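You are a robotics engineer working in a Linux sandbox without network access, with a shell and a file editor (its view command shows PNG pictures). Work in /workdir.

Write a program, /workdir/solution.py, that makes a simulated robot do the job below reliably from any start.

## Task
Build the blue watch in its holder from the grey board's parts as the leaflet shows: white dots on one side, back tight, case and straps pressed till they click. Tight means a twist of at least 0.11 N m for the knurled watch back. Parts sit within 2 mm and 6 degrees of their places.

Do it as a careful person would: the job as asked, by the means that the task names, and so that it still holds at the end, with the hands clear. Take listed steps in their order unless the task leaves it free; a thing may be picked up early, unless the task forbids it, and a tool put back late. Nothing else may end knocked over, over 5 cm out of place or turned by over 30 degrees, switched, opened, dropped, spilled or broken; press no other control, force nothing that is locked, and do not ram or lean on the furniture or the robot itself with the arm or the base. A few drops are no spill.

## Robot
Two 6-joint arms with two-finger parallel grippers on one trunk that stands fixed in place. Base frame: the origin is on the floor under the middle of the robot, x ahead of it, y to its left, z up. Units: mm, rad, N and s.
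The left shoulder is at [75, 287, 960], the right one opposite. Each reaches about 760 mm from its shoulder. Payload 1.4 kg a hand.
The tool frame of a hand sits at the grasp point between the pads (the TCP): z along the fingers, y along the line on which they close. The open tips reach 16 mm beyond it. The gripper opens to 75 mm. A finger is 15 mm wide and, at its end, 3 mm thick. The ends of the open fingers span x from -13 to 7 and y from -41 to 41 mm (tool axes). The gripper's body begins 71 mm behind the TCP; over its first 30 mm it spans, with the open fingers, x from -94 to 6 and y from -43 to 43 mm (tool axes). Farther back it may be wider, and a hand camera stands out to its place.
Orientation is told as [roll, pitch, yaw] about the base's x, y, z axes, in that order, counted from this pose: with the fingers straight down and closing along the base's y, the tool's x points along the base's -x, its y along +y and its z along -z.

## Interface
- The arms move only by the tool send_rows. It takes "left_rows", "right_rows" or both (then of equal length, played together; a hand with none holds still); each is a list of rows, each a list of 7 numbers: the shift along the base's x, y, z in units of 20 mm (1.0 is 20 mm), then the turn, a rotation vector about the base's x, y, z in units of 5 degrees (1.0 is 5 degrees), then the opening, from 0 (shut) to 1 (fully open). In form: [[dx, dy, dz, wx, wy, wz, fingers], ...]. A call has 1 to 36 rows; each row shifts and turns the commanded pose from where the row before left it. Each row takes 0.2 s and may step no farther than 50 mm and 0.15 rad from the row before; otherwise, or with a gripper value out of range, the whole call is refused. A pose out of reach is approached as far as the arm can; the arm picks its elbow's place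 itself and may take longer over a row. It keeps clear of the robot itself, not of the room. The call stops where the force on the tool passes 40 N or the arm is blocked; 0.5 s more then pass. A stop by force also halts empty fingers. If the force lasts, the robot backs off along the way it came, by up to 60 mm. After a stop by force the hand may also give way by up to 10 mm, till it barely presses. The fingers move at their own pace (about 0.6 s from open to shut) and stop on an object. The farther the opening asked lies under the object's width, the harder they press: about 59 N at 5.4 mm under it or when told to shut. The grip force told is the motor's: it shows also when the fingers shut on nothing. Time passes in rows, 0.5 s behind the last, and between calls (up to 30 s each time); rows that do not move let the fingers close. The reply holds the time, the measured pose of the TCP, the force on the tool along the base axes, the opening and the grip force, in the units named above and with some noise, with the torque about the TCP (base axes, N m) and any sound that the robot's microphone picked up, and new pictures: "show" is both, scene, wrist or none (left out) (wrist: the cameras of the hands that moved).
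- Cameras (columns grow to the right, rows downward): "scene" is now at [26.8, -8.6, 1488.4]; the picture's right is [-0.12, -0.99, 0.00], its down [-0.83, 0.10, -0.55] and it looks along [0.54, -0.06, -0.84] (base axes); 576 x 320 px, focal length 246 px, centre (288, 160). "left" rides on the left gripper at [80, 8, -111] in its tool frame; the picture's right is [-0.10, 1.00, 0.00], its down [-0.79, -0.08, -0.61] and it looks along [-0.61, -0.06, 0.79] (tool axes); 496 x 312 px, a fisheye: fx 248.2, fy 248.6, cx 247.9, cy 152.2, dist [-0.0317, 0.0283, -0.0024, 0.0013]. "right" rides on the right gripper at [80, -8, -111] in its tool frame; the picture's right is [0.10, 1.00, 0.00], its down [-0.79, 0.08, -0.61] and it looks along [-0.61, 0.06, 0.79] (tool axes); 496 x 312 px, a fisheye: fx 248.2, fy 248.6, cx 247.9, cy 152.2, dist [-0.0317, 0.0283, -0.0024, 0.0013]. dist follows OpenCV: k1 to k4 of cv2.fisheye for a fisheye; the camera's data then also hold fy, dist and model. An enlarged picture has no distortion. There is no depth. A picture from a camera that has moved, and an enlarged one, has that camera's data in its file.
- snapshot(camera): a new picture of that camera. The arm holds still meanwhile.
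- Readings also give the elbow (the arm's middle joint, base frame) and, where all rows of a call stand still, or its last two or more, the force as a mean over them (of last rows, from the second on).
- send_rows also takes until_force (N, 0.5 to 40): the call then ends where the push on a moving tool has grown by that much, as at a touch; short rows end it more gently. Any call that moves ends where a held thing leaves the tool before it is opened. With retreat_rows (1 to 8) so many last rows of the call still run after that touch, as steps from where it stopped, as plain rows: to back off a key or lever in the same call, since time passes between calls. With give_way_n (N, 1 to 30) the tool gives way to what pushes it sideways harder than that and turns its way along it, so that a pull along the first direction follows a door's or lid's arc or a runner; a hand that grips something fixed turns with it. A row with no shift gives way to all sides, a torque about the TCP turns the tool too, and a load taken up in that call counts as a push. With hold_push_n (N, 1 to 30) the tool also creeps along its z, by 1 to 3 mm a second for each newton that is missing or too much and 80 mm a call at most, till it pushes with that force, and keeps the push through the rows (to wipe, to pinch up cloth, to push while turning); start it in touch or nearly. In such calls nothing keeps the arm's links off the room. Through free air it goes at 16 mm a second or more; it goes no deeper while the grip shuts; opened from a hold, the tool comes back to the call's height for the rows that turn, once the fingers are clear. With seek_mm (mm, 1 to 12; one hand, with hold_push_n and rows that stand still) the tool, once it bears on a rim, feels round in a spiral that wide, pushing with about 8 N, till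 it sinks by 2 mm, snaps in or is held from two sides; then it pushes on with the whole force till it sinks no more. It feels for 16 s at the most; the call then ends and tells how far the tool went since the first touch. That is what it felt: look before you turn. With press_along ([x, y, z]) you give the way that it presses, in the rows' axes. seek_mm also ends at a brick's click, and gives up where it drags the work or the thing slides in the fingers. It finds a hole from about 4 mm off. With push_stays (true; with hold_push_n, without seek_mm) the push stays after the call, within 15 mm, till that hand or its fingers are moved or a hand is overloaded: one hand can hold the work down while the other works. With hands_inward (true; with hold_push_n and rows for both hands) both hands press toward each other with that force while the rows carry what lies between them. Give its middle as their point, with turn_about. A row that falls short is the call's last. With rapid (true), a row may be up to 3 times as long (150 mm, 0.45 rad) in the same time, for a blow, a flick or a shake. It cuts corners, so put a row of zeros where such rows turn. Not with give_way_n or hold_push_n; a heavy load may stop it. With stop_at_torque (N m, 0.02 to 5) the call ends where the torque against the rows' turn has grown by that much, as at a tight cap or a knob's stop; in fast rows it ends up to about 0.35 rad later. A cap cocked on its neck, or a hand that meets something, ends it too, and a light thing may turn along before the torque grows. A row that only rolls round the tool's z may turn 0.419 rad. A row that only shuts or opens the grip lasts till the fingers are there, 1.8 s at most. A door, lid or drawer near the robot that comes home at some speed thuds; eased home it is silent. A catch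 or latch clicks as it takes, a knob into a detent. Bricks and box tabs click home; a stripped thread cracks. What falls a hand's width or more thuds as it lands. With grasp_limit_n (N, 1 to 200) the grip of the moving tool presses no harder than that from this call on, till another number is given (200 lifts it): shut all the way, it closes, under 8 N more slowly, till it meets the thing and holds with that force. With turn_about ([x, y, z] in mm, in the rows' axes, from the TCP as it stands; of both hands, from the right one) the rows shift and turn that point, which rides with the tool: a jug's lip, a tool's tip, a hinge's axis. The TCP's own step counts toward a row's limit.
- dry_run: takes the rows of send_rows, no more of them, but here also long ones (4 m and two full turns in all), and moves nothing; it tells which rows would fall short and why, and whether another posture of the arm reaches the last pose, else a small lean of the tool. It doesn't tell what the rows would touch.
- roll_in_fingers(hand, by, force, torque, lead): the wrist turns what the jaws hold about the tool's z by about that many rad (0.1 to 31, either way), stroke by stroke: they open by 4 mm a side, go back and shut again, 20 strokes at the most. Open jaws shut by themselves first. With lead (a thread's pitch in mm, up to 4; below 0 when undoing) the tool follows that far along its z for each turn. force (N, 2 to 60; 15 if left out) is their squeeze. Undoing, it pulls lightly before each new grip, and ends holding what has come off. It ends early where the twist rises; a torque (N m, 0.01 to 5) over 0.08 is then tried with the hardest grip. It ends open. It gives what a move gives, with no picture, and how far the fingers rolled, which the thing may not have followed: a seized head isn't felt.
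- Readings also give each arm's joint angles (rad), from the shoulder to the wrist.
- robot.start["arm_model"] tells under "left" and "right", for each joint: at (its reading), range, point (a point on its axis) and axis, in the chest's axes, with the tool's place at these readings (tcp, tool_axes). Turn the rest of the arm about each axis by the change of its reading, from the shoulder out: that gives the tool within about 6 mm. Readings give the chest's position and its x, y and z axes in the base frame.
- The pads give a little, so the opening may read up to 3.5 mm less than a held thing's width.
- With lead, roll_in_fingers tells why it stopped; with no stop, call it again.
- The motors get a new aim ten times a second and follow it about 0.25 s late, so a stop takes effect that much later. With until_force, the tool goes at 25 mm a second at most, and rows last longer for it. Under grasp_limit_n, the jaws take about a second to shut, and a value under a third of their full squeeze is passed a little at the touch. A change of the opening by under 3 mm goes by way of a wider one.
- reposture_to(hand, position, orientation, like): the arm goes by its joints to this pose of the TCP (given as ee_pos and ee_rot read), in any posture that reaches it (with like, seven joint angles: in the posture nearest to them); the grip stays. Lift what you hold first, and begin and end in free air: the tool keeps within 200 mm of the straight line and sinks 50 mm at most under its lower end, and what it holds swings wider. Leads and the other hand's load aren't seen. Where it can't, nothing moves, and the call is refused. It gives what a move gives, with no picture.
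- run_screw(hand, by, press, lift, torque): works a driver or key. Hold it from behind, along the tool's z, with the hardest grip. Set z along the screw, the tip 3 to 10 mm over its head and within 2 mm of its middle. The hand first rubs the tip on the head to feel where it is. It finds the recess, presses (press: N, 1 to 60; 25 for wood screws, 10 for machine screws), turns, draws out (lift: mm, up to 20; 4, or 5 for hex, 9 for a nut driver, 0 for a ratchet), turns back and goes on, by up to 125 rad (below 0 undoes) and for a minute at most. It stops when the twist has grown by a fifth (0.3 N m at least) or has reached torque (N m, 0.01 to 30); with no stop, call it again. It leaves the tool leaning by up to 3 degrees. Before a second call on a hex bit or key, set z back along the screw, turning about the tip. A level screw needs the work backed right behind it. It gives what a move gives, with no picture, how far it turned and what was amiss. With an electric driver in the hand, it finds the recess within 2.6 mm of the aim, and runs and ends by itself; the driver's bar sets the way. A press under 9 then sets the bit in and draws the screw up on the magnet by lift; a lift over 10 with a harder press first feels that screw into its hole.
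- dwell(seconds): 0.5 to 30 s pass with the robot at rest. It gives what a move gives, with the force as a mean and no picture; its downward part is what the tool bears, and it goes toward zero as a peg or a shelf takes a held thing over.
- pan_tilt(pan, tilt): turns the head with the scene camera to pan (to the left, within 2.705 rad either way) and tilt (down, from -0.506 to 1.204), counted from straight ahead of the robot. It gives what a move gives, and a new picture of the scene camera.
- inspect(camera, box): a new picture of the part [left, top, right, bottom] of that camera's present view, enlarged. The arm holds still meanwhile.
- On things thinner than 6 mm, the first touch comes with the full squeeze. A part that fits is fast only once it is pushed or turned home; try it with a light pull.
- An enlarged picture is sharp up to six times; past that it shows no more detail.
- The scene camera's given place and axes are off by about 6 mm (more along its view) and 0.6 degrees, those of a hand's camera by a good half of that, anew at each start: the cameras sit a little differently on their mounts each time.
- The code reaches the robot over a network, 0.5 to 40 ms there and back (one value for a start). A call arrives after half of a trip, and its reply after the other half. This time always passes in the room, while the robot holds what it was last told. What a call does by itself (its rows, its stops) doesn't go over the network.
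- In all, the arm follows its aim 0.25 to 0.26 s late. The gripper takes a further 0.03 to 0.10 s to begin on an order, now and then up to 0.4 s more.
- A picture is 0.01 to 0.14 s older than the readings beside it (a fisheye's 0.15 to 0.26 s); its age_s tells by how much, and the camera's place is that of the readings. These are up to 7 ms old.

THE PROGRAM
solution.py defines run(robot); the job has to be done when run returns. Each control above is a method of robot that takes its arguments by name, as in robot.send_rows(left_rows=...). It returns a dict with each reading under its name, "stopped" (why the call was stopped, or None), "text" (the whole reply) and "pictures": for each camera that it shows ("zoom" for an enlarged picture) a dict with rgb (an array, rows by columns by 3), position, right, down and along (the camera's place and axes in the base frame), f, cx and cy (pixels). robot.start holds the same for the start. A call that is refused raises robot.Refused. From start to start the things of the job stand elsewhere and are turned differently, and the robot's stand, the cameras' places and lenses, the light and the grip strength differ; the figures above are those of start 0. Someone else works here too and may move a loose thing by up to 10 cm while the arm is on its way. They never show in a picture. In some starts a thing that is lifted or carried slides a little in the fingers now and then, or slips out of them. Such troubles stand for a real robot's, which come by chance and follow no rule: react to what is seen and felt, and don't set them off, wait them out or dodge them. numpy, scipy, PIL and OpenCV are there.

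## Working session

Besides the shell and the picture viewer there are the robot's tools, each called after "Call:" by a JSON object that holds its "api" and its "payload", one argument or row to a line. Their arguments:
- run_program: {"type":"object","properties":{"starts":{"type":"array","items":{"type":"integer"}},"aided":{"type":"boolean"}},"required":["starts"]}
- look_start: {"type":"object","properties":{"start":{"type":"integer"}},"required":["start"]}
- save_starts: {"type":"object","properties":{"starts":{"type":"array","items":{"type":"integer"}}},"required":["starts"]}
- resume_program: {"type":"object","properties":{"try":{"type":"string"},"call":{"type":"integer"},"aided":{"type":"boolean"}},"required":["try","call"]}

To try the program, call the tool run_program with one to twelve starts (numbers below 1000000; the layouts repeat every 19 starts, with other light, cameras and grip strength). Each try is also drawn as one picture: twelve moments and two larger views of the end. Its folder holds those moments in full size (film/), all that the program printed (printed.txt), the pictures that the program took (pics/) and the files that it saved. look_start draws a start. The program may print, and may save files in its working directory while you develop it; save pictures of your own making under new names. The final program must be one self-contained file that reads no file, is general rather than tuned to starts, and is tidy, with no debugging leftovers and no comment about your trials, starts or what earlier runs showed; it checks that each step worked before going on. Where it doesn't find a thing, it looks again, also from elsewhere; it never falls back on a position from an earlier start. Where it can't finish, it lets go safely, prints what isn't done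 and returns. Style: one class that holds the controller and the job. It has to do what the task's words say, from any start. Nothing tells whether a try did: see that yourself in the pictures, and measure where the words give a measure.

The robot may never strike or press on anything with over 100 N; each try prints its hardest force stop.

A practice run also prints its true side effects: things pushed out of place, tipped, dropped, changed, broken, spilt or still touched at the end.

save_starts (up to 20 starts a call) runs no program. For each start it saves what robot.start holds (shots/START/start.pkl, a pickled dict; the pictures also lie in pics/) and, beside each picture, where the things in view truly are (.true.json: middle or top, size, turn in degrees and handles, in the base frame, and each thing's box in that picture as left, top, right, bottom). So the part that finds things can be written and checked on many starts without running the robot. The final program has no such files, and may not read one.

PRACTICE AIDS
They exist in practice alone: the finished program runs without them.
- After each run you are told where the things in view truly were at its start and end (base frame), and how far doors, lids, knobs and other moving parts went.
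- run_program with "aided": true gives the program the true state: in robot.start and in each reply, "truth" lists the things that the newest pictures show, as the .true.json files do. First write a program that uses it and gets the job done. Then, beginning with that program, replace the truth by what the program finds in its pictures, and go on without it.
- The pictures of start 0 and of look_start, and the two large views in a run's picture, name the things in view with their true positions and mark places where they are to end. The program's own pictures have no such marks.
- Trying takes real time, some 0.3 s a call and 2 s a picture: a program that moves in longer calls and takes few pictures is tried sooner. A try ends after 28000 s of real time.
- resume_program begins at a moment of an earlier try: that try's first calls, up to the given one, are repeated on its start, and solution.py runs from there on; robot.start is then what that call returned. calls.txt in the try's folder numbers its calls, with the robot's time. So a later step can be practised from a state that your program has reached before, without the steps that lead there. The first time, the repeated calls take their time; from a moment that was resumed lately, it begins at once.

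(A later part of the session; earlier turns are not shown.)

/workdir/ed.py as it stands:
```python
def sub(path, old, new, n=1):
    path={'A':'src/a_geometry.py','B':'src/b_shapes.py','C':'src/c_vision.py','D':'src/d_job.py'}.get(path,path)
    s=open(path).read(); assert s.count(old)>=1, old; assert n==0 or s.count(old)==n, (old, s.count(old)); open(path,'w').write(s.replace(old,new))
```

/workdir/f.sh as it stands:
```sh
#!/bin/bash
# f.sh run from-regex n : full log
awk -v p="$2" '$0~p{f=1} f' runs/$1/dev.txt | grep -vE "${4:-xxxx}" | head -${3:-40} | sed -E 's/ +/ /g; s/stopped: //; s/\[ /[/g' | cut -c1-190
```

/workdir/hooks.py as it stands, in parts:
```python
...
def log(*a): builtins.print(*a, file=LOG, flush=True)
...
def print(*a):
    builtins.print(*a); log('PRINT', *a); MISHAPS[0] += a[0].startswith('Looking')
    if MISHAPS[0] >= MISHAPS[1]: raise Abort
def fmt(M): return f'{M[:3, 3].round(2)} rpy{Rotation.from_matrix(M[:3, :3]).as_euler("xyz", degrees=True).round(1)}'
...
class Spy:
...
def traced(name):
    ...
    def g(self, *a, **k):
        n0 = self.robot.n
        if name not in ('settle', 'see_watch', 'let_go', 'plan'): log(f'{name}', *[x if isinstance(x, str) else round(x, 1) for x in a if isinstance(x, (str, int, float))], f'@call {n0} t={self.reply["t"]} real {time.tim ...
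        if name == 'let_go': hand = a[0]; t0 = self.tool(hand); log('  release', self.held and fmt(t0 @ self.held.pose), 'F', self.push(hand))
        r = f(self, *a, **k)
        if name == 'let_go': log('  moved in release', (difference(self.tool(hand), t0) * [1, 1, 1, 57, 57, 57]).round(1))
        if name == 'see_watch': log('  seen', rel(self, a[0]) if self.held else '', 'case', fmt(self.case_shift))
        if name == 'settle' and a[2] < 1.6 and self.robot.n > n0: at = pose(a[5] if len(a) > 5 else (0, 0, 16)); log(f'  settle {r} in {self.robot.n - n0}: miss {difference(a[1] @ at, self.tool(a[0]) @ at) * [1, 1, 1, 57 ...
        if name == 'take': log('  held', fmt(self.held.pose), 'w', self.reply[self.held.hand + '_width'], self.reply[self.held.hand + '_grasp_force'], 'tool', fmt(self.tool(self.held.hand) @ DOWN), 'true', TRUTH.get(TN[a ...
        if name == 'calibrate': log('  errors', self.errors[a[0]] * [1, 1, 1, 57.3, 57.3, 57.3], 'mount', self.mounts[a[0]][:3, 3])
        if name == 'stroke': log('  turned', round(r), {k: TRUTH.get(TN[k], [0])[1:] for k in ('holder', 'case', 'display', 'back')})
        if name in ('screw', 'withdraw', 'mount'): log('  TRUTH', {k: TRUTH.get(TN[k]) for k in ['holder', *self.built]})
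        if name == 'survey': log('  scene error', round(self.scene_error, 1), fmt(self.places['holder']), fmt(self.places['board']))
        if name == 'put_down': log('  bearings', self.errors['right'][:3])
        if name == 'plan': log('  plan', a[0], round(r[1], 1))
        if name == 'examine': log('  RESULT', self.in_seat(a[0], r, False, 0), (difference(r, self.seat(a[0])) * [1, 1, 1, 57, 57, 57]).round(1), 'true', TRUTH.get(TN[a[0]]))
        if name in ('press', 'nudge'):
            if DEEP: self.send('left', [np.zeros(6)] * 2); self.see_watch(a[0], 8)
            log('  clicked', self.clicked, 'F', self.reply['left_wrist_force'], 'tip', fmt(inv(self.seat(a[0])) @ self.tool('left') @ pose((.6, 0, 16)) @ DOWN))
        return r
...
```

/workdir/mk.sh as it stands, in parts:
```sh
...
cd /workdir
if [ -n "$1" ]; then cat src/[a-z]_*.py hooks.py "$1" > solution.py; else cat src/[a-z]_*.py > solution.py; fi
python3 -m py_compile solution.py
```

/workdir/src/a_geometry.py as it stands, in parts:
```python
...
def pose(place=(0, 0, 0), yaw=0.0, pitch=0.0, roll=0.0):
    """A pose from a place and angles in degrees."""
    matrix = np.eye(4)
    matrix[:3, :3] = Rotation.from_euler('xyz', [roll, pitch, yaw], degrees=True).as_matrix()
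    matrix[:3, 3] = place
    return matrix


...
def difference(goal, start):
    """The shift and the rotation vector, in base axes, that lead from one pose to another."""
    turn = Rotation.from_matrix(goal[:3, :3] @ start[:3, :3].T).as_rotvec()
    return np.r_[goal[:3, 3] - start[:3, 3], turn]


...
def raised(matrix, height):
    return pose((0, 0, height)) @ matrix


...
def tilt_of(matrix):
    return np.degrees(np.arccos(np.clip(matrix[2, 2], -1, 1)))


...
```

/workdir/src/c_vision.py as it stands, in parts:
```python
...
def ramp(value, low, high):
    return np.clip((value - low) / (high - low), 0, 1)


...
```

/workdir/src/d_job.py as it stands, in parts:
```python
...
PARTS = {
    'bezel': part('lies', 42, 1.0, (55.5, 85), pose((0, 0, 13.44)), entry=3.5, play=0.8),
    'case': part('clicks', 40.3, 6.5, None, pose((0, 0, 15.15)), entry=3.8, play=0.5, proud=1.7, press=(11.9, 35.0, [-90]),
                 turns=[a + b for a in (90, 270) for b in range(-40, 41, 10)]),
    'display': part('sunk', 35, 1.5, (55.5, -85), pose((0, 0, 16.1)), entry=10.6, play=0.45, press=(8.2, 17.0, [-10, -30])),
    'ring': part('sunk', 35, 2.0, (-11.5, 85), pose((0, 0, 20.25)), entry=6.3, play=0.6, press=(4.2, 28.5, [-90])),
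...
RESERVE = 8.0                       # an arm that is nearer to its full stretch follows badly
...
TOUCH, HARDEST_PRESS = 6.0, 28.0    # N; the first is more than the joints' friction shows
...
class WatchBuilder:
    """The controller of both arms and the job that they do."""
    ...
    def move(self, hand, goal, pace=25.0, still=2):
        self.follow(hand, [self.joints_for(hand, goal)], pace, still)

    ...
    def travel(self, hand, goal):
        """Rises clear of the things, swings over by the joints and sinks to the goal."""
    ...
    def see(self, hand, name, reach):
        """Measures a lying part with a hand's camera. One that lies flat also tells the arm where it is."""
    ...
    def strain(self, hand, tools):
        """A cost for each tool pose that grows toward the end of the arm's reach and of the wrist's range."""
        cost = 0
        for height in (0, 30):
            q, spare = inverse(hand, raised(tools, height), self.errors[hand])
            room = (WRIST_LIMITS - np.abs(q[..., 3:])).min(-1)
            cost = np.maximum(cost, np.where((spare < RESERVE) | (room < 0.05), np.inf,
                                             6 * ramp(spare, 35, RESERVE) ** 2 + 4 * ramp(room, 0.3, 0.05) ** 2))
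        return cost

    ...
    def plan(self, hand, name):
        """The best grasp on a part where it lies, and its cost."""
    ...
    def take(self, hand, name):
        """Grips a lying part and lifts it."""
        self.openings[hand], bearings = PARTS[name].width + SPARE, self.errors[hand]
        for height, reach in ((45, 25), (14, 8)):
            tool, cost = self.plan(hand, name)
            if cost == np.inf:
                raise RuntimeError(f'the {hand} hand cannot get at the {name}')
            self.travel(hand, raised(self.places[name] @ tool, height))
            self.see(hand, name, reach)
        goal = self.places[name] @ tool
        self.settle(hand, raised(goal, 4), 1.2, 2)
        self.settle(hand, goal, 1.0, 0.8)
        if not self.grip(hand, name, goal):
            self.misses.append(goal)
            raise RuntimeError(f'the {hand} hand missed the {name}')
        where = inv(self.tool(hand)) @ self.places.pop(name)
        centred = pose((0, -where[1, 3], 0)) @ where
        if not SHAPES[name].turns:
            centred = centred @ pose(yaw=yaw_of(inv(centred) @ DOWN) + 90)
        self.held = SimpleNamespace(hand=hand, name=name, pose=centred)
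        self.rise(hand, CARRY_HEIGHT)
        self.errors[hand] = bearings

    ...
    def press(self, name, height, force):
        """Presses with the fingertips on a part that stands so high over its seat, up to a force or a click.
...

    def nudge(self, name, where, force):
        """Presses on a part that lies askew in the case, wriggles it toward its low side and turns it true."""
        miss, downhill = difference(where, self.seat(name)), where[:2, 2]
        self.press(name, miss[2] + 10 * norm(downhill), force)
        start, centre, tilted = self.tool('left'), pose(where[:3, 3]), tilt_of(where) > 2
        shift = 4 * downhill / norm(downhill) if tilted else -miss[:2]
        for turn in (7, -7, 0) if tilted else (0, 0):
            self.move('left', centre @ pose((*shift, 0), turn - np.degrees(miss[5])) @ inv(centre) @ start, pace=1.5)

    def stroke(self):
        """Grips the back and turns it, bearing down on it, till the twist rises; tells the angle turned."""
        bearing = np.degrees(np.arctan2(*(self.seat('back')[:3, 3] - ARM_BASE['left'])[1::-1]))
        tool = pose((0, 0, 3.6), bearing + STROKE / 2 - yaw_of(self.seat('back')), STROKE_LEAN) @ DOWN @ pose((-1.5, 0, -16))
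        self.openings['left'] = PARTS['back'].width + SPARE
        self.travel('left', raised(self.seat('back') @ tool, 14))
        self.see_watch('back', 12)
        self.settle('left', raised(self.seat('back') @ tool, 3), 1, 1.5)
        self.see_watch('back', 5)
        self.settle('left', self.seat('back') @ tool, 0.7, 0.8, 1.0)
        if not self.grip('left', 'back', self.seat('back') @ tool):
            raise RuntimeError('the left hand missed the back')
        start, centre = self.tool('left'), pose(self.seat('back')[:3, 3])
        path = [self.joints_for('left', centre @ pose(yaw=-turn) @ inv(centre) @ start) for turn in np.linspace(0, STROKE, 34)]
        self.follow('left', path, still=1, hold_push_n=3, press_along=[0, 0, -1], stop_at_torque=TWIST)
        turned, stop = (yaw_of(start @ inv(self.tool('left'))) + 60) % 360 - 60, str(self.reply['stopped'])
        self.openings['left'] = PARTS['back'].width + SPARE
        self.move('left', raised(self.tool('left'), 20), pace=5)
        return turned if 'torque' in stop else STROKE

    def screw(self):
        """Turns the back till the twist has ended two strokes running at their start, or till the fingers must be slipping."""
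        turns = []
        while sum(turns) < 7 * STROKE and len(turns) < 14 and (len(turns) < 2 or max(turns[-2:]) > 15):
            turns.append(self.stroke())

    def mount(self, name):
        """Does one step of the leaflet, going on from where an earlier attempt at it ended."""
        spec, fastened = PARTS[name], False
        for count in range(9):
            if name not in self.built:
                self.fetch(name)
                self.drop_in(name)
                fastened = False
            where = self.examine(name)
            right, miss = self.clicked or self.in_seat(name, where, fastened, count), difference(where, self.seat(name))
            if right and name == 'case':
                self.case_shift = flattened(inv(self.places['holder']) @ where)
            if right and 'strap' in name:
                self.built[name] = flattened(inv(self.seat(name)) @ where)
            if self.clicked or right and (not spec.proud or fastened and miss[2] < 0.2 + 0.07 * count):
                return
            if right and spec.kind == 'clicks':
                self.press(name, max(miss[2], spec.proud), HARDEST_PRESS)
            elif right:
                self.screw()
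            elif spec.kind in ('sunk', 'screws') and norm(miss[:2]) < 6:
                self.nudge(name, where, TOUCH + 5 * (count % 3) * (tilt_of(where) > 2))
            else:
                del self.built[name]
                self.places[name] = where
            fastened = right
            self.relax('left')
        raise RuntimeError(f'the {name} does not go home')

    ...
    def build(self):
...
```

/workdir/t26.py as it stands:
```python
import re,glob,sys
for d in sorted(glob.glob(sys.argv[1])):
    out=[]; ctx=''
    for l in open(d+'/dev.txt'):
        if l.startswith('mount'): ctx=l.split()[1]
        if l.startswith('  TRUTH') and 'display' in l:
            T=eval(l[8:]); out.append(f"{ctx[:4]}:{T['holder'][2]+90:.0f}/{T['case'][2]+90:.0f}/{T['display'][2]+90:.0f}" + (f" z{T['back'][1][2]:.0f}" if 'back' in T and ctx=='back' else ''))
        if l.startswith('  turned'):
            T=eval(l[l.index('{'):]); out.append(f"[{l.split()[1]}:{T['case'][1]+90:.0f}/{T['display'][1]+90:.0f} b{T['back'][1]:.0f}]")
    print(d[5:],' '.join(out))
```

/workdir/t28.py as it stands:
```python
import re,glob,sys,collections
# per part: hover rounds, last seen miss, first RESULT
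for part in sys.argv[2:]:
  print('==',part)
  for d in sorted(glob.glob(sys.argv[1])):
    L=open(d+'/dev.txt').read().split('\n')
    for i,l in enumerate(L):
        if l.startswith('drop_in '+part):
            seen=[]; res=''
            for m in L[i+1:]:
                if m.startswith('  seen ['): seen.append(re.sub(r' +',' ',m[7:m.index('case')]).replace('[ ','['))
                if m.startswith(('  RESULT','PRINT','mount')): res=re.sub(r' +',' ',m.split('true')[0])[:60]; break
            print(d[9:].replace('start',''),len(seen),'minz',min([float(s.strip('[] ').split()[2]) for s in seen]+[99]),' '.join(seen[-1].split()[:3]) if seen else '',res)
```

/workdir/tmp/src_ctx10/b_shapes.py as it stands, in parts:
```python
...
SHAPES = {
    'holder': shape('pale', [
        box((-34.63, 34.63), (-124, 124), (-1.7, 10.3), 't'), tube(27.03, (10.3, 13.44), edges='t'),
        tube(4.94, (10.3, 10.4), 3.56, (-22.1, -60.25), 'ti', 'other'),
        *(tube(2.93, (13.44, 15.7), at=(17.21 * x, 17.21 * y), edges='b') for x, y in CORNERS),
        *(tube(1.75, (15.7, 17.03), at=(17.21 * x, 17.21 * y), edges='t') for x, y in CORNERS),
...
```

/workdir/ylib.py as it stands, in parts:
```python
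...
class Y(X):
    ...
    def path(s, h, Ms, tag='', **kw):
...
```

```bash
cd /workdir && cat > res.sh <<'E'
#!/bin/bash
# res.sh NNN : examine results by part
for p in "${@:2}"; do echo "== $p"; for d in runs/$1_start*; do awk -v p="^examine $p" -v d=${d#runs/$1_start} '/^(examine|drop_in|nudge|press|screw)/{ if ($1!="examine" && index($0,q)) s=s" "substr($1,1,2); f=($0~p)} BEGIN{q=substr(p,10)} f&&/RESULT/{ sub(/ +RESULT /,""); sub(/true.*\], /,"t:"); sub(/true None/,""); gsub(/ +/," "); gsub(/\[ /,"["); s=s" "substr($0,1,1) substr($0,index($0,"["))} END{if(s) print d":"s}' $d/dev.txt; done; done | cut -c1-400
E
chmod +x res.sh; ./res.sh 041 case display ring back 'buckle strap' 'holed strap'; python3 t26.py 'runs/041_start*' | cut -c1-250
```

```text
== case
0: dr T[0.1 -0.3 1.1 0.3 0. -0. ] t:-90.0, 0) pr T[-0.4 0.3 -0.1 0.3 0. 0. ] t:-90.0, 0)
10: dr T[-0. -0.4 1.2 0.2 -0. 0.4] t:-90.0, 0) pr T[-0. 0.3 0.2 0.2 -0.3 -0.3] t:-90.0, 0)
14: dr T[-0.3 -0. 1.2 0.2 -0.1 0. ] t:-90.0, 0) pr T[0.1 0.4 -0.1 0.2 -0.1 -0. ] t:-90.0, 0)
15: dr T[0.1 -0.1 1.2 0.1 -0.1 0. ] t:-90.0, 0) pr T[-0.4 0.4 0. 0.1 -0.2 -0. ] t:-90.0, 0)
16: dr T[-0.1 -0.3 1.1 0.4 -0.3 -0.6] t:-90.0, 0) pr T[0.3 -0.1 -0.1 0.2 -0.2 0.3] t:-90.0, 0)
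17: dr T[-0. -0.2 1.2 0.1 -0.1 -0. ] t:-90.0, 0) pr T[-0.3 0.4 0. 0.2 -0.2 0.1] t:-90.0, 0)
2: dr T[-0.1 0.3 1.2 0.2 -0.2 0.8] t:-89.0, 0) pr T[-0. -0. -0. 0.2 -0.2 -0.3] t:-90.0, 0)
4: dr T[-0.4 0.2 1.2 0.2 -0.2 0.1] t:-90.0, 0) pr T[0.1 0.1 0. 0.2 -0.3 0.2] t:-90.0, 0)
5: dr T[-0.1 -0.2 1.2 0.2 -0.1 0. ] t:-90.0, 0) pr T[-0.3 0.5 -0. 0.2 -0.1 0.1] t:-90.0, 0)
8: dr T[-0.2 0. 1.1 0.2 -0.2 0.6] t:-90.0, 0) pr T[0.2 -0.2 -0.1 0.3 -0.1 -0. ] t:-90.0, 0)
9: dr T[-0.2 0. 1.3 0.2 -0.1 0.1] t:-90.0, 0) pr T[0. 0.4 -0. 0.1 -0.1 -0.1] t:-90.0, 0)
== display
0: dr T[-0.1 -0.1 0.3 0.3 -0.6 -1.6] t:-91.0, 0)
10: dr T[-0.1 -0.4 0.3 0.4 -0. 0.8] t:-88.0, 0)
14: dr T[-0.5 0.1 0.4 0.2 -0.2 0.2] t:-89.0, 0)
15: dr T[-0.1 -0.4 0.5 1. -0.2 1. ] t:-88.0, 0)
16: dr F[0.1 -0. 1.6 5.2 3.8 -0.1] t:-90.0, 5) nu pr F[0.3 -0.2 1.3 4.3 3.5 0.1] t:-90.0, 5) nu pr F[-0.1 -0.8 1.7 3.3 3.6 -0.2] t:-90.0, 5) nu pr F[0. -0.1 1.6 4.7 3.5 -0. ] t:-90.0, 5) nu pr F[0. -0.2 1.5 4.3 3.4 -0.1] t:-89.0, 5) nu pr F[0.2 -0.2 1.4 4.1 3.2 0.1] t:-89.0, 5) nu pr F[0.2 -0.3 1.3 3.9 3.3 0. ] t:-89.0, 5) nu pr F[0. -0.2 1.5 4. 3.3 -0.3] t:-89.0, 5) nu pr F[0.2 -0.3 0.3 0.2 -0.3 
17: dr T[-0.6 0.2 0.4 0.4 -0.3 -0.9] t:-91.0, 0)
2: dr F[-0.2 0.7 2. -3.4 -1.9 0.3] t:-89.0, 5) nu pr F[-0.1 0.6 1.9 -3.4 -1.8 0.2] t:-89.0, 5) nu pr F[-0.2 0.6 1.9 -3.5 -1.7 0.1] t:-89.0, 5) nu pr F[-0.2 0.5 1.9 -3.4 -1.8 0. ] t:-90.0, 5) nu pr F[-0.2 0.4 0.3 0.4 -0.4 5.4] t:-84.0, 0) nu pr F[-0.2 0.5 0.4 0.2 -0.3 3.3] t:-85.0, 0) nu pr F[-0.3 0.6 0.3 0.2 -0.4 1.9] t:-87.0, 0)
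4: dr T[-0. -0.2 0.4 0.6 -0.2 -0.2] t:-90.0, 0)
5: dr F[-0.5 0. 0.4 0.3 -0.6 -3. ] t:-93.0, 0) nu pr F[-0.6 0.1 0.4 0.4 -0.6 -2. ] t:-92.0, 0)
8: dr F[-0.1 1.2 0.3 0. -0.4 -2.4] t:-92.0, 0) nu pr T[-0.5 -0. 0.3 0.4 -0.1 0.2] t:-89.0, 0)
9: dr T[-0. -0.4 0.3 0.4 -0.3 0.2] t:-89.0, 0)
== ring
0: dr T[-0.3 -0.4 0. 0.2 0.1 -0. ] t:-44.0, 0)
10: dr T[-0.4 -0.2 -0. 0. 0.1 -0. ] t:119.0, 0)
14: dr T[-0.3 0.1 0.2 0.2 0.1 -0. ] t:120.0, 0)
15: dr T[-0.1 0.4 0. 0.1 0.1 -0. ] t:-117.0, 0)
16: dr T[-0.1 0.3 0.2 0.2 -0. -0. ] t:58.0, 0)
17: dr T[0.1 -0.2 0.1 -0. -0.1 -0. ] t:120.0, 0)
2: dr T[-0. -0.1 0. 0.1 0.1 -0. ] t:-30.0, 0)
4: dr T[0.1 0.2 0.1 0. -0. -0. ] t:-105.0, 0)
5: dr T[-0.2 -0.1 0.1 0.1 -0. -0. ] t:60.0, 0)
8: dr T[-0.2 0.1 0.1 0.2 0. -0. ] t:-96.0, 0)
9: dr T[-0. 0.1 0.1 0.1 -0. -0. ] t:-122.0, 0)
== back
0: dr T[0.1 -0.1 0.9 -0.2 -0.2 -0. ] t:12.0, 0) T[0. -0.1 -0.1 -0.2 -0.2 -0. ] t:-168.0, 0)
10: dr T[0.1 -0.1 1. -0.1 -0.2 0. ] t:-179.0, 0) T[0.1 -0. -0.1 -0.1 -0.3 0. ] t:0.0, 0)
14: dr T[0.1 -0.1 1. -0.1 -0.3 0. ] t:-134.0, 0) T[0.1 -0.1 -0.1 -0.2 -0.3 0. ] t:45.0, 0)
15: dr T[0.1 -0.1 1. -0. -0.3 0. ] t:-180.0, 0) T[-0.5 0.2 0.4 0. -0.2 -0. ] t:0.0, 0) T[0.1 -0.1 -0.1 -0.1 -0.4 0. ] t:0.0, 0)
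16: dr T[0.1 -0.1 1.1 -0.2 -0.3 0. ] t:-179.0, 0) T[0. 0. -0. 0. -0.3 0. ] t:0.0, 0)
17: dr T[0.1 -0. 1.1 -0.2 -0.3 0. ] t:-135.0, 0) T[0.1 -0.1 -0.1 -0.2 -0.4 0. ] t:44.0, 0)
2: dr T[0.2 -0.2 0.8 -0.1 -0.3 0. ] t:-134.0, 0) T[0.1 -0.1 -0.2 -0.1 -0.3 0. ] t:44.0, 0)
4: dr T[0.1 -0. 1.1 -0.1 -0.3 -0. ] t:73.0, 0) T[0.1 -0.1 -0.1 -0.2 -0.3 0. ] t:-108.0, 0)
5: dr T[0. 0. 1.1 -0. -0.2 0. ] t:-31.0, 0) T[0. 0. 0. -0.1 -0.3 -0. ] t:149.0, 0)
8: dr T[0.1 0. 1.1 0. -0.3 0. ] t:-134.0, 0) T[-0.2 0.1 0.1 -0.1 -0.4 -0. ] t:47.0, 0)
9: dr T[0.1 -0. 1. -0.1 -0.3 0. ] t:-164.0, 0) T[0. -0.1 -0.1 -0.2 -0.2 -0. ] t:15.0, 0)
== buckle strap
0: dr T[-0.2 0.5 1.5 0.9 -0.2 -0.4] t:-91.0, 0) pr T[-0.2 0.6 0.4 1. -0.3 -0.4] t:-91.0, 0)
10: dr T[-0.3 0.3 1.4 0.8 -0.1 -0.8] t:-91.0, 0) pr T[-0.3 0.4 0.3 0.9 -0.3 -0.8] t:-91.0, 0)
14: dr T[-0.1 0.4 1.5 0.6 -0.1 -0.5] t:-91.0, 0) pr T[-0.2 0.5 0.4 0.7 0. -0.6] t:-91.0, 0)
15: dr T[-0.3 0.8 1.3 0.6 -0.3 0.2] t:-89.0, 0) pr T[0.1 0.6 0.4 0.3 -0.1 0.4] t:-89.0, 0)
16: dr T[0. 1.1 1.4 0.6 -0.2 -0.5] t:-91.0, 0) pr T[-0. 1. 0.5 0.8 -0.2 -0.5] t:-91.0, 0)
17: dr T[-0.1 0.3 1.4 0.6 -0.1 -0.3] t:-91.0, 0) pr T[-0.3 0.3 0.2 0.6 -0.1 -0.3] t:-91.0, 0)
2: dr T[-0.3 0.8 1.4 0.7 -0.2 -0. ] t:-90.0, 0) pr T[-0.2 0.4 0.2 0.7 -0.4 -0.1] t:-91.0, 0)
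4: dr T[-0.2 0.4 1.4 0.5 -0.1 0.1] t:-90.0, 0) pr T[-0.2 0.3 0.3 0.6 -0.2 0.1] t:-90.0, 0)
5: dr T[0.1 0.5 1.5 0.5 -0.1 -0.5] t:-91.0, 0) pr T[-0. 0.5 0.4 0.5 -0.2 -0.4] t:-91.0, 0)
8: dr T[0.1 0.5 1.5 0.2 0.1 0.3] t:-89.0, 0) pr T[-0. 0.5 0.4 0.5 -0. 0. ] t:-89.0, 0)
9: dr T[0.2 0.7 1.6 0.5 -0.1 -0.5] t:-91.0, 0) pr T[-0.1 0.5 0.4 0.5 -0.3 -0.5] t:-91.0, 0)
== holed strap
0: dr T[0.4 -0.6 1.8 -0.3 -0.2 1. ] t:-90.0, 1) pr T[-0.1 -0.4 0.5 0.4 -0.1 0.6] t:-90.0, 0)
10: dr T[0.1 -0.6 1.7 -0.5 0. 1.3] t:-90.0, 1) pr T[-0. -0. 0.6 -0.4 0. -0.1] t:-90.0, 0)
14: dr T[0.2 -0.5 1.7 -0.6 -0.4 0.7] t:-89.0, 1) pr T[0.1 -0.4 0.5 0.2 -0.2 0.8] t:-89.0, 0)
15: dr T[-1. -0.4 1.7 -0.9 -0.4 1.1] t:-90.0, 1) pr T[-0.5 0.9 0.4 -0.2 -0.5 -0.2] t:-90.0, 0)
16: dr T[0. -0.1 1.8 -0.9 -0.1 -0. ] t:-90.0, 1) pr T[0.1 -0.5 0.5 0.1 -0.1 -0.1] t:-91.0, 0)
17: dr T[-0.2 -1.5 3.6 -1.6 -0.6 -1. ] t:-92.0, 2) pr T[0. -0.5 0.4 0.1 -0.4 -1. ] t:-92.0, 0)
2: dr T[-0.6 -0.8 1.3 -0.2 -0.2 0.6] t:-91.0, 1) pr T[-0.1 -0.4 0.5 0.3 -0.2 -0.8] t:-91.0, 0)
4: dr T[-0.2 -0.3 1.8 -0.5 -0.4 2. ] t:-89.0, 1) pr T[-0.1 -0.4 0.5 0.3 -0.4 1.8] t:-89.0, 0)
5: dr T[-0.1 -0.2 1.8 -0.4 -0.2 -0.4] t:-90.0, 1) pr T[-0.1 -0.7 0.4 -0.1 0.1 -0.5] t:-90.0, 0)
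8: dr T[-0.6 0.1 1.4 -0.9 -0.1 1. ] t:-89.0, 1) pr T[-0.9 -0.5 0.4 0.4 0.2 1.8] t:-89.0, 0)
9: dr T[0.6 -0.4 1.6 -0.7 -0.5 -1. ] t:-91.0, 1) pr T[0.2 0.8 0.3 0.2 -0.1 -0.7] t:-91.0, 0)
041_start0 disp:0/0/-1 ring:0/0/-1 [41:0/0 b-29] [190:-1/-2 b142] [40:1/0 b101] [190:-1/-1 b-88] [73:1/1 b-161] [6:0/-2 b-167] [1:-1/-4 b-168] back:0/-1/-4 z810 back:0/-1/-4 z810 buck:0/-1/-4 hole:0/-1/-4 hole:0/-1/-4
041_start1 
041_start10 disp:0/1/2 ring:0/0/2 [28:0/2 b152] [190:-1/1 b-38] [190:-1/1 b133] [132:-1/1 b0] [0:-1/1 b0] [2:-1/2 b0] back:0/-1/2 z810 back:0/-1/2 z810 buck:0/-1/2 hole:0/0/3 hole:0/0/3
041_start14 disp:0/0/1 ring:0/0/1 [190:-1/1 b37] [190:-1/1 b-153] [162:-1/1 b45] [0:0/1 b46] [1:0/1 b45] back:0/0/1 z810 back:0/0/1 z810 buck:0/0/1 hole:0/0/1 hole:0/0/1
041_start15 disp:0/0/2 ring:0/0/2 [190:-1/1 b-9] [190:-1/-1 b162] [56:1/1 b106] [27:1/2 b78] [21:-1/1 b56] [45:0/2 b11] [11:-1/0 b-1] [1:0/1 b0] back:0/0/1 z810 [2:-1/0 b0] [0:0/1 b0] back:0/0/1 z810 back:0/0/1 z810 buck:0/0/1 hole:0/1/2 hole:0/1/2
041_start16 disp:0/0/2 ring:0/0/2 [190:-1/1 b-8] [32:1/3 b-39] [18:-1/1 b-57] [17:-1/0 b-75] [190:-1/1 b97] [17:-1/0 b79] [80:-1/0 b0] [1:-1/-1 b0] [0:-1/-1 b0] back:0/-1/-1 z810 back:0/-1/-1 z810 buck:0/-1/-1 hole:0/-1/-1 hole:0/-1/-1
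041_start17 disp:0/0/-1 ring:0/0/-2 [81:1/0 b144] [190:-1/-1 b-45] [190:-1/-1 b126] [82:-1/-1 b45] [1:0/-1 b45] [2:-1/-2 b44] back:0/-1/-2 z810 back:0/-1/-2 z810 buck:0/-1/-2 hole:0/-1/-2 hole:0/-1/-2
041_start2 disp:0/0/3 ring:0/0/3 [190:-1/1 b36] [45:0/3 b-9] [190:-1/2 b162] [113:0/2 b50] [6:-1/1 b44] [1:-1/0 b44] back:0/-1/0 z810 back:0/-1/0 z810 buck:0/-1/0 hole:0/0/1 hole:0/0/1
041_start4 disp:0/0/0 ring:0/0/0 [190:-1/-1 b-116] [190:-1/-1 b56] [164:-1/0 b-108] [1:-1/-1 b-108] [1:-1/-1 b-108] back:0/-1/-1 z810 back:0/-1/-1 z810 buck:0/-1/-1 hole:0/-1/-1 hole:0/-1/-1
041_start5 disp:0/0/-2 ring:0/0/-2 [190:-1/-2 b141] [190:0/0 b-48] [164:-1/0 b149] [1:-1/0 b149] [1:0/1 b149] back:0/0/1 z810 back:0/0/1 z810 buck:0/0/1 hole:0/0/2 hole:0/0/2
041_start8 disp:0/0/1 ring:0/0/1 [190:0/1 b38] [190:-1/0 b-151] [164:-1/0 b45] [1:1/2 b47] [3:1/2 b47] back:0/1/2 z810 back:0/1/2 z810 buck:0/1/2 hole:0/1/2 hole:0/1/2
041_start9 disp:0/0/1 ring:0/0/1 [190:-1/0 b7] [190:-1/-1 b178] [28:1/2 b150] [116:1/3 b33] [19:-1/2 b14] [1:-1/3 b15] [1:-1/1 b15] back:0/-1/1 z810 back:0/-1/1 z810 buck:0/-1/1 hole:0/-1/1 hole:0/-1/1
```

```bash
cd /workdir && cat j.sh; ./j.sh 041_start16 384 396; echo; ./j.sh 041_start16 675 695; grep -nE '^(nudge|examine display|press display)' runs/041_start16/dev.txt | head -30 | cut -c1-60 | paste - - - 
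```

```text
#!/bin/bash
# j.sh run a b
awk -v a=$2 -v b=$3 '$1>=a&&$1<=b{printf "%s %s cmd %4.0f %4.0f %4.0f %4.0f %4.0f %4.0f got %4.0f %4.0f %4.0f %4.0f %4.0f %4.0f F %s %s %s pos %s %s %s\n",$1,$2,$3,$4,$5,$6,$7,$8,$9,$10,$11,$12,$13,$14,$15,$16,$17,$18,$19,$20}' runs/$1/joints.txt | sed -E 's/ +/ /g'
384 l cmd 0 -2 0 0 0 3 got -0 0 0 1 0 0 F 0.6 -0.4 -0.3 pos 412.7 18.0 827.9
385 l cmd 0 -2 0 0 0 7 got -0 0 -2 2 0 9 F 0.4 -0.6 -0.7 pos 412.4 18.0 828.0
386 l cmd 0 0 -3 0 -4 -17 got -0 -5 2 -5 0 -7 F -1.5 0.9 -0.3 pos 413.6 17.2 829.8
387 l cmd 0 8 0 0 0 0 got -0 0 0 0 -2 0 F 0.6 0.0 0.1 pos 413.5 17.1 829.9
388 l cmd 0 8 0 0 0 0 got -0 0 3 2 2 0 F -0.3 0.2 0.6 pos 412.8 17.7 828.8
389 l cmd 0 8 0 0 0 0 got -0 2 -9 8 0 0 F -0.5 0.7 0.4 pos 412.6 17.9 830.0
390 l cmd 0 8 0 0 0 0 got -0 3 6 -8 0 0 F -2.0 1.6 -0.4 pos 412.1 17.7 827.2
391 l cmd 0 8 0 0 0 0 got -0 4 1 -2 0 0 F -1.9 -0.1 0.9 pos 412.2 17.9 825.8
392 l cmd 0 8 0 0 0 0 got -0 7 -12 10 0 0 F -2.0 1.1 1.6 pos 412.5 18.1 825.6
393 l cmd 0 8 0 0 0 0 got -0 0 2 -1 0 0 F -1.1 0.3 3.6 pos 412.4 18.2 825.4
394 l cmd 0 8 0 0 0 0 got -0 3 -5 5 -2 0 F -1.2 1.0 4.0 pos 412.3 18.0 825.3
395 l cmd 0 8 0 0 0 0 got -2 0 0 -2 2 0 F -0.2 0.9 5.1 pos 412.0 17.9 825.1
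396 l cmd 0 8 0 0 0 0 got -0 4 -5 5 0 0 F -1.0 0.7 6.7 pos 412.0 17.8 824.9

675 l cmd 0 7 0 -2 0 0 got -0 4 12 -4 0 0 F -1.3 1.2 0.1 pos 410.5 19.3 829.2
676 l cmd 0 0 0 -9 0 2 got -0 7 0 -10 -3 2 F 0.5 -0.6 0.6 pos 411.3 18.2 825.2
677 l cmd 0 -14 0 0 0 -8 got -0 0 2 0 -2 0 F 2.0 -1.1 -0.1 pos 411.2 18.3 825.4
678 l cmd 0 -5 0 0 0 0 got 2 0 0 2 0 0 F 0.8 -0.7 -0.6 pos 410.9 18.7 825.6
679 l cmd 0 -5 0 -2 0 -2 got -2 -9 2 -7 0 -7 F 1.0 -0.6 0.5 pos 412.6 17.4 828.4
680 l cmd 0 8 0 0 0 0 got -0 0 1 -4 2 0 F 1.5 -1.2 -0.3 pos 412.4 16.8 827.9
681 l cmd 0 8 0 0 0 0 got -2 0 2 0 0 0 F 1.2 -0.4 0.0 pos 411.9 17.0 827.2
682 l cmd 0 8 0 0 0 0 got -0 2 -2 5 0 0 F -0.5 -0.1 0.7 pos 411.2 17.6 827.5
683 l cmd 0 8 0 0 0 0 got -0 5 0 2 0 2 F -1.4 1.1 0.1 pos 410.0 18.0 825.6
684 l cmd 0 8 0 0 0 0 got 2 2 0 0 0 0 F -0.9 1.5 0.0 pos 410.2 18.6 824.4
685 l cmd 0 8 0 0 0 0 got -0 8 -12 11 -2 0 F -2.1 0.3 2.4 pos 410.3 18.6 824.3
686 l cmd 0 8 0 0 0 0 got -0 -1 2 -2 0 0 F 0.3 -0.1 1.8 pos 410.1 18.5 824.2
687 l cmd 0 8 0 0 0 0 got -2 1 -2 0 2 0 F -0.8 -0.4 2.7 pos 409.8 17.9 823.7
688 l cmd 0 8 0 0 0 0 got -0 4 -7 7 0 0 F -0.7 0.1 4.1 pos 409.9 18.0 823.6
689 l cmd 0 8 0 0 0 0 got -0 5 -7 5 -2 0 F -1.4 1.5 3.5 pos 410.1 18.0 823.5
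690 l cmd 0 8 0 0 0 0 got 2 2 -5 4 -2 0 F 0.9 2.0 9.9 pos 410.3 18.2 823.4
691 l cmd 0 8 0 0 0 0 got -2 2 0 0 0 0 F -1.3 0.0 6.0 pos 409.9 17.8 823.3
692 l cmd 0 8 0 0 0 0 got 2 7 -12 10 0 -2 F -0.5 0.8 10.4 pos 410.0 17.8 823.2
693 l cmd 0 8 0 0 0 0 got -0 0 0 0 -3 0 F -0.3 0.7 10.4 pos 410.4 18.1 823.0
694 l cmd 0 8 0 0 0 0 got -0 8 -16 14 -2 0 F -1.1 2.0 12.3 pos 410.1 17.7 822.7
695 l cmd 5 13 -25 17 6 121 got 12 14 -23 28 -7 105 F 0.5 1.4 11.2 pos 410.2 17.4 823.1
208:examine display @call 349 t=624.5 real 964	218:nudge display 6.0 @call 365 t=645.3 real 1015	219:press display 2.8 6.0 @call 365 t=645.3 real 1015
230:examine display @call 400 t=698.0 real 1049	240:nudge display 11.0 @call 414 t=715.8 real 1088	241:press display 2.3 11.0 @call 414 t=715.8 real 1088
251:examine display @call 438 t=759.1 real 1119	261:nudge display 16.0 @call 451 t=775.8 real 1171	262:press display 2.6 16.0 @call 451 t=775.8 real 1171
272:examine display @call 480 t=823.5 real 1210	282:nudge display 6.0 @call 493 t=840.4 real 1245	283:press display 2.6 6.0 @call 493 t=840.4 real 1245
293:examine display @call 515 t=878.3 real 1275	303:nudge display 11.0 @call 528 t=894.6 real 1315	304:press display 2.5 11.0 @call 528 t=894.6 real 1315
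314:examine display @call 553 t=937.6 real 1350	324:nudge display 16.0 @call 572 t=960.0 real 1404	325:press display 2.3 16.0 @call 572 t=960.0 real 1404
335:examine display @call 600 t=1006.6 real 1451	345:nudge display 6.0 @call 613 t=1023.1 real 1497	346:press display 2.2 6.0 @call 613 t=1023.1 real 1497
357:examine display @call 638 t=1068.2 real 1534	367:nudge display 11.0 @call 653 t=1086.7 real 1579	368:press display 2.4 11.0 @call 653 t=1086.7 real 1579
379:examine display @call 698 t=1151.3 real 1634	389:nudge display 6.0 @call 713 t=1170.0 real 1677	390:press display 0.4 6.0 @call 713 t=1170.0 real 1677
423:examine display @call 753 t=1289.2 real 1818		
```

```bash
cd /workdir && ./f.sh 041_start15 'spot holed' 24 'search (holder|board|leaflet)'; python3 t28.py 'runs/041_start*' display 2>&1 | cut -c1-200
```

```text
spot holed strap @call 915 t=1493.6 real 1884
 [116] search holed strap n=36 r=(155, 290) score 1.12 [583.34 -310.9 782.99] rpy[-0. -0. 178.6] moved [144.83 -97.44 -0.01] 1.2s
 [117] search holed strap n=36 r=(155, 290) score 2.00 [340.67 106.68 783.06] rpy[-0.1 0. 178.9] moved [-97.83 20.15 0.06] 1.2s
mount holed strap @call 917 t=1493.6 real 1889
 plan left 0.2
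take left holed strap @call 917 t=1493.6 real 1889
 plan left 0.2
 [118] search holed strap n=49 r=25 score 2.65 [340.41 106.01 780.48] rpy[0.6 1.3 179.2] moved [-1.65 -1.14 0.48] 3.5s
 plan left 0.2
 [119] search holed strap n=9 r=8 score 2.66 [341.11 106.32 779.88] rpy[0.4 1.1 179. ] moved [-0.95 -0.83 -0.12] 0.8s
 settle True in 1: miss [-0.04 -0.61 -1.15 -0.57 0.05 -0.13] F 0.2
 settle True in 1: miss [-0.2 0.13 -0.41 -0.38 0.26 -0.24] F 2.7
 held [-1.25 0. 16.82] rpy[-179.8 0.6 -89.9] w 18.9 56.1 tool [341.4 105.84 859.71] rpy[0.5 0.2 -90.8] true (934, [349.0, 142.0, 845.0], -90.0, 1)
drop_in holed strap @call 934 t=1524.3 real 1910
 [120] search None n=7 r=15 score 0.79 [404.01 72.22 781.48] rpy[0. -1.1 -0.2] moved [0.63 1.63 -0.22] 0.4s
 [120] search holed strap n=1 r=2.5 score 2.16 [403.49 101.05 823.59] rpy[-0.6 -0.7 -179.8] moved [0.04 0.65 1.85] 0.1s
 seen [0.41 -2.39 20.74 0.59 0.7 0.09] case [-0.25 0.35 0. ] rpy[0. 0. 0.3]
 settle True in 2: miss [0.8 0.06 0.97 -0.41 -0.27 -0.09] F 0.6
 [121] search None n=1 r=5 score 0.70 [403.44 70.07 781.72] rpy[0. -0. -0.3] moved [0.06 -0.52 0.02] 0.1s
 [121] search holed strap n=1 r=2.5 score 1.98 [402.28 104.19 810.26] rpy[-0.6 0.4 -179.7] moved [0.11 0.26 0.42] 0.1s
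 seen [-0.81 0.74 7.41 0.58 -0.41 0.24] case [-0.25 0.35 0. ] rpy[0. 0. 0.3]
 settle True in 12: miss [0.05 -0.13 -0.29 0.14 0.81 0.95] F 0.0
 [122] search None n=1 r=5 score 0.68 [403.31 69.84 781.78] rpy[0.1 0. -0.2] moved [-0.07 -0.76 0.08] 0.1s
 [122] search holed strap n=1 r=2.5 score 1.96 [403.11 104.43 810.06] rpy[-0.1 1.3 179.2] moved [0.03 0.07 0.03] 0.1s
== display
0 3 minz 13.21 [0.1 -0.08 13.21  RESULT True [-0.1 -0.1 0.3 0.3 -0.6 -1.6] 
10 9 minz 14.82 [0.53 -0.41 15.33  RESULT True [-0.1 -0.4 0.3 0.4 -0. 0.8] 
14 3 minz 12.5 [0.09 -0.09 12.5  RESULT True [-0.5 0.1 0.4 0.2 -0.2 0.2] 
15 4 minz 11.9 [0.12 0.17 12.03  RESULT True [-0.1 -0.4 0.5 1. -0.2 1. ] 
16 5 minz 11.01 [-0.29 -0.38 13.71  RESULT False [ 0.1 -0. 1.6 5.2 3.8 -0.1] 
17 6 minz 12.15 [0.44 0.16 12.48  RESULT True [-0.6 0.2 0.4 0.4 -0.3 -0.9] 
2 4 minz 12.6 [0.21 0.43 12.64  RESULT False [-0.2 0.7 2. -3.4 -1.9 0.3] 
4 3 minz 12.66 [0.15 0.44 12.66  RESULT True [-0. -0.2 0.4 0.6 -0.2 -0.2] 
5 3 minz 15.05 [0.17 0.05 15.05  RESULT False [-0.5 0. 0.4 0.3 -0.6 -3. ] 
8 3 minz 11.81 [-0.31 0.28 12.79  RESULT False [-0.1 1.2 0.3 0. -0.4 -2.4] 
9 2 minz 14.66 [-0.19 -0.38 14.66  RESULT True [-0. -0.4 0.3 0.4 -0.3 0.2] 
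```

```bash
cd /workdir && cat > /tmp/e3.py <<'E'
import sys; sys.path.insert(0,'/workdir')
from ed import sub
s=open('/workdir/src/d_job.py').read()
a=s.index("    def nudge(self"); b=s.index("    def stroke(self")
s=s[:a]+'''    def nudge(self, name, where, force):
        """Presses on a part that lies askew in the case, and rubs it toward its low side or turns it true."""
        miss, downhill = difference(where, self.seat(name)), where[:2, 2]
        self.press(name, miss[2] + 10 * norm(downhill), force)
        start, centre = self.tool('left'), pose(where[:3, 3])
        if tilt_of(where) > 1.7:
            change = pose((*(5 * downhill / norm(downhill)), 0))
        else:
            change = pose((*-miss[:2], 0), -np.degrees(miss[5]) - np.sign(miss[5]) * SHAPES[name].turns)
        for _ in range(9 if tilt_of(where) > 1.7 else 2):
            self.move('left', centre @ change @ inv(centre) @ start, pace=1.5, still=1)
            if (self.tool('left') @ inv(start) @ centre - centre)[:2, 3] @ change[:2, 3] > 15:
                break

'''+s[b:]
open('/workdir/src/d_job.py','w').write(s)
sub('D',"self.nudge(name, where, TOUCH + 5 * (count % 3) * (tilt_of(where) > 2))","self.nudge(name, where, 4 + 2 * (count % 3))")
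sub('D',"6 * ramp(spare, 35, RESERVE) ** 2 + 4 * ramp(room, 0.3, 0.05) ** 2))",
 "6 * ramp(spare, 35, RESERVE) ** 2 + 12 * ramp(spare, 2 * RESERVE, RESERVE) ** 2\n                                             + 4 * ramp(room, 0.3, 0.05) ** 2))")
sub('D','''        for height, reach in ((45, 25), (14, 8)):
            tool, cost = self.plan(hand, name)
            if cost == np.inf:
                raise RuntimeError(f'the {hand} hand cannot get at the {name}')
            self.travel(hand, raised(self.places[name] @ tool, height))
            self.see(hand, name, reach)
''','''        tool, cost = self.plan(hand, name)
        if cost == np.inf:
            raise RuntimeError(f'the {hand} hand cannot get at the {name}')
        self.travel(hand, raised(self.places[name] @ tool, 45))
        self.see(hand, name, 25)
        closer, cost = self.plan(hand, name)
        tool = closer if cost < np.inf else tool
        self.travel(hand, raised(self.places[name] @ tool, 14))
        self.see(hand, name, 8)
''')
sub('D',"(len(turns) < 2 or max(turns[-2:]) > 15):","(len(turns) < 2 or turns[-2] > 15 or turns[-1] > 6):")
sub('hooks.py',"log('  release', self.held and fmt(t0 @ self.held.pose),","log('  release', fmt(t0 @ self.held.pose) if self.held else self.reply[hand + '_width'],")
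E
python3 /tmp/e3.py; cat t13.py | head -30
cat > x11.py <<'E'
_drop = WatchBuilder.drop_in
def drop_in(self, name):
    seat = PARTS[name].seat
    if name == 'display':
        a = np.random.default_rng(int(abs(self.places['board'][1, 3]) * 100)).uniform(0, 6.28)
        PARTS[name].seat = pose((0.85 * np.cos(a), 0.85 * np.sin(a), 0)) @ seat; log('  OFFSET', PARTS[name].seat[:2, 3])
    _drop(self, name); PARTS[name].seat = seat
WatchBuilder.drop_in = drop_in
def run(robot):
    b = WatchBuilder(Spy(robot)); b.todo = b.todo[:3]
    try: b.build()
    except Abort: builtins.print('dev abort'); log('ABORT')
LIMIT[0] = 1300
E
./mk.sh x11.py; python3 t40.py | grep -v ' top'
```

```text
from vz import *
exec(open('src/d_job.py').read())
def layout(st):
    T={}
    for f in glob.glob(f'shots/{st}/pics/*.true.json'):
        d=json.load(open(f))
        for t in (d if isinstance(d,list) else d['things']): T[t['name']]=t
    h=[(460,160),(410,160),(410,160),(460,160),(410,210),(460,110),(410,60),(460,110),(460,210),(460,110),(410,110),(460,160),(460,10),(460,160),(410,210),(410,60),None,None,None][st]
    if TN['holder'] not in T: T[TN['holder']]=dict(centre=[*h,793],yaw=-90)
    T.setdefault(TN['leaflet'],dict(centre=np.add(T[TN['holder']]['centre'],(185,110,120)),yaw=-90))
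    return T
def builder(st,err=0):
    T=layout(st); b=WatchBuilder.__new__(WatchBuilder); b.errors={h:np.r_[err*np.random.randn(3)*4,err*np.random.randn(3)*.04] for h in HANDS}; b.built=[]; b.held=None; b.misses=[]; b.case_shift=np.eye(4)
    P=lambda n,z: pose((*T[TN[n]]['centre'][:2],z),T[TN[n]]['yaw']+90)
    b.places={'holder':P('holder',781.7),'board':P('board',780),'leaflet':P('leaflet',781)@pose((-92,0,0),0,-55)}
    b.edge=b.places['holder'][0,3]-90
    for n,s in PARTS.items():
        if s.home is not None: b.places[n]=b.places['board']@s.home
    if TN['case'] in T: b.places['case']=P('case',max(T[TN['case']]['centre'][2]-6,780))
    return b
def info(b,hand,tool):
    q,sp=inverse(hand,tool,b.errors[hand]); r=Rotation.from_matrix((tool@DOWN)[:3,:3]).as_euler('xyz',degrees=True)
    return f'{hand[0].upper()}(y{r[2]:.0f} l{r[1]:.0f} s{sp:.0f})'
if __name__=='__main__':
  for st in map(int,sys.argv[1:]):
    b=builder(st); out=[]
    for n in PARTS:
        if n not in b.places: out.append(n+' unseen'); b.built.append(n); continue
        s=n[:4]+':'
        for k in range(3):
unused {'build', '__init__'}
```

```bash
cd /workdir && sed -i 's/b.built=\[\]/b.built={}/; s/b.built.append(n)/b.built[n]=np.eye(4)/g' t13.py && sed -n 30,60p t13.py; (python3 t13.py 1 12 & python3 t13.py 6 15; wait) 2>&1 | cut -c1-700
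```

```text
        for k in range(3):
            t,c=b.plan('left',n)
            if c<DIRECT: break
            tr,cr=b.plan('right',n)
            if c<cr+8: break
            s+=info(b,'right',b.places[n]@tr)+f'{cr:.0f}'
            if cr==np.inf: break
            hp=inv(tr); b.places.pop(n); spots,cost=b.relays(n); tools=spots@tr
            sp=spots[(cost+b.strain('right',tools)+b.crowding(n,tools)).argmin()]; b.places[n]=sp; s+=f'>{sp[0,3]-b.edge:.0f},{sp[1,3]-b.places["holder"][1,3]:.0f}>'
        t,c=b.plan('left',n); s+=info(b,'left',b.places[n]@t)+f'{c:.0f}'; out.append(s); b.places.pop(n); b.built[n]=np.eye(4)
    print(st,' '.join(out),flush=True)
1 beze:L(y-44 l-25 s30)3 case:R(y9 l0 s131)6>22,-100>L(y-75 l-5 s137)0 disp:R(y-89 l-0 s69)5>22,-120>L(y30 l-0 s129)0 ring:L(y-44 l-15 s36)1 back:L(y-44 l-25 s28)3 buck:R(y91 l-5 s118)2>22,-46>L(y-90 l-0 s162)0 hole:R(y91 l-20 s170)2>22,25>L(y90 l-0 s234)0
6 beze:R(y120 l5 s39)6>22,-140>L(y-150 l-0 s59)0 case:R(y-85 l-0 s87)5>22,-140>L(y-105 l-5 s40)0 disp:R(y75 l-0 s45)4>22,-160>L(y-150 l0 s42)0 ring:R(y0 l-0 s51)4>22,-140>L(y30 l-0 s49)0 back:R(y0 l-0 s71)5>22,-140>L(y30 l-0 s49)0 buck:R(y90 l-0 s121)1>22,-146>L(y-90 l-10 s47)0 hole:R(y-90 l-0 s172)1>22,-105>L(y-90 l-0 s51)0
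12 beze:R(y-58 l-35 s43)4>45,170>L(y15 l-15 s168)1 case:R(y-16 l-35 s43)4>45,170>L(y-120 l-15 s146)1 disp:R(y2 l-35 s127)4>45,170>L(y-45 l-15 s169)1 ring:R(y-73 l-35 s72)4>45,170>L(y45 l-15 s160)1 back:R(y62 l-35 s142)4>45,170>L(y-105 l-15 s152)1 buck:R(y92 l-0 s90)3>22,-56>L(y-90 l-20 s78)1 hole:R(y-88 l-0 s135)1>22,-55>L(y-90 l-10 s51)0
15 beze:R(y111 l-0 s50)7>22,-120>L(y-150 l0 s76)0 case:R(y-72 l-15 s50)7>22,-120>L(y-105 l-0 s43)1 disp:R(y66 l-0 s44)4>30,-140>L(y-75 l-15 s69)1 ring:R(y6 l-0 s73)4>30,-140>L(y45 l0 s55)0 back:R(y81 l-0 s111)7>22,-120>L(y-150 l-0 s76)0 buck:R(y96 l-0 s132)1>22,-66>L(y-90 l-0 s77)0 hole:R(y-84 l-0 s179)1>22,-105>L(y-90 l-0 s51)0
```

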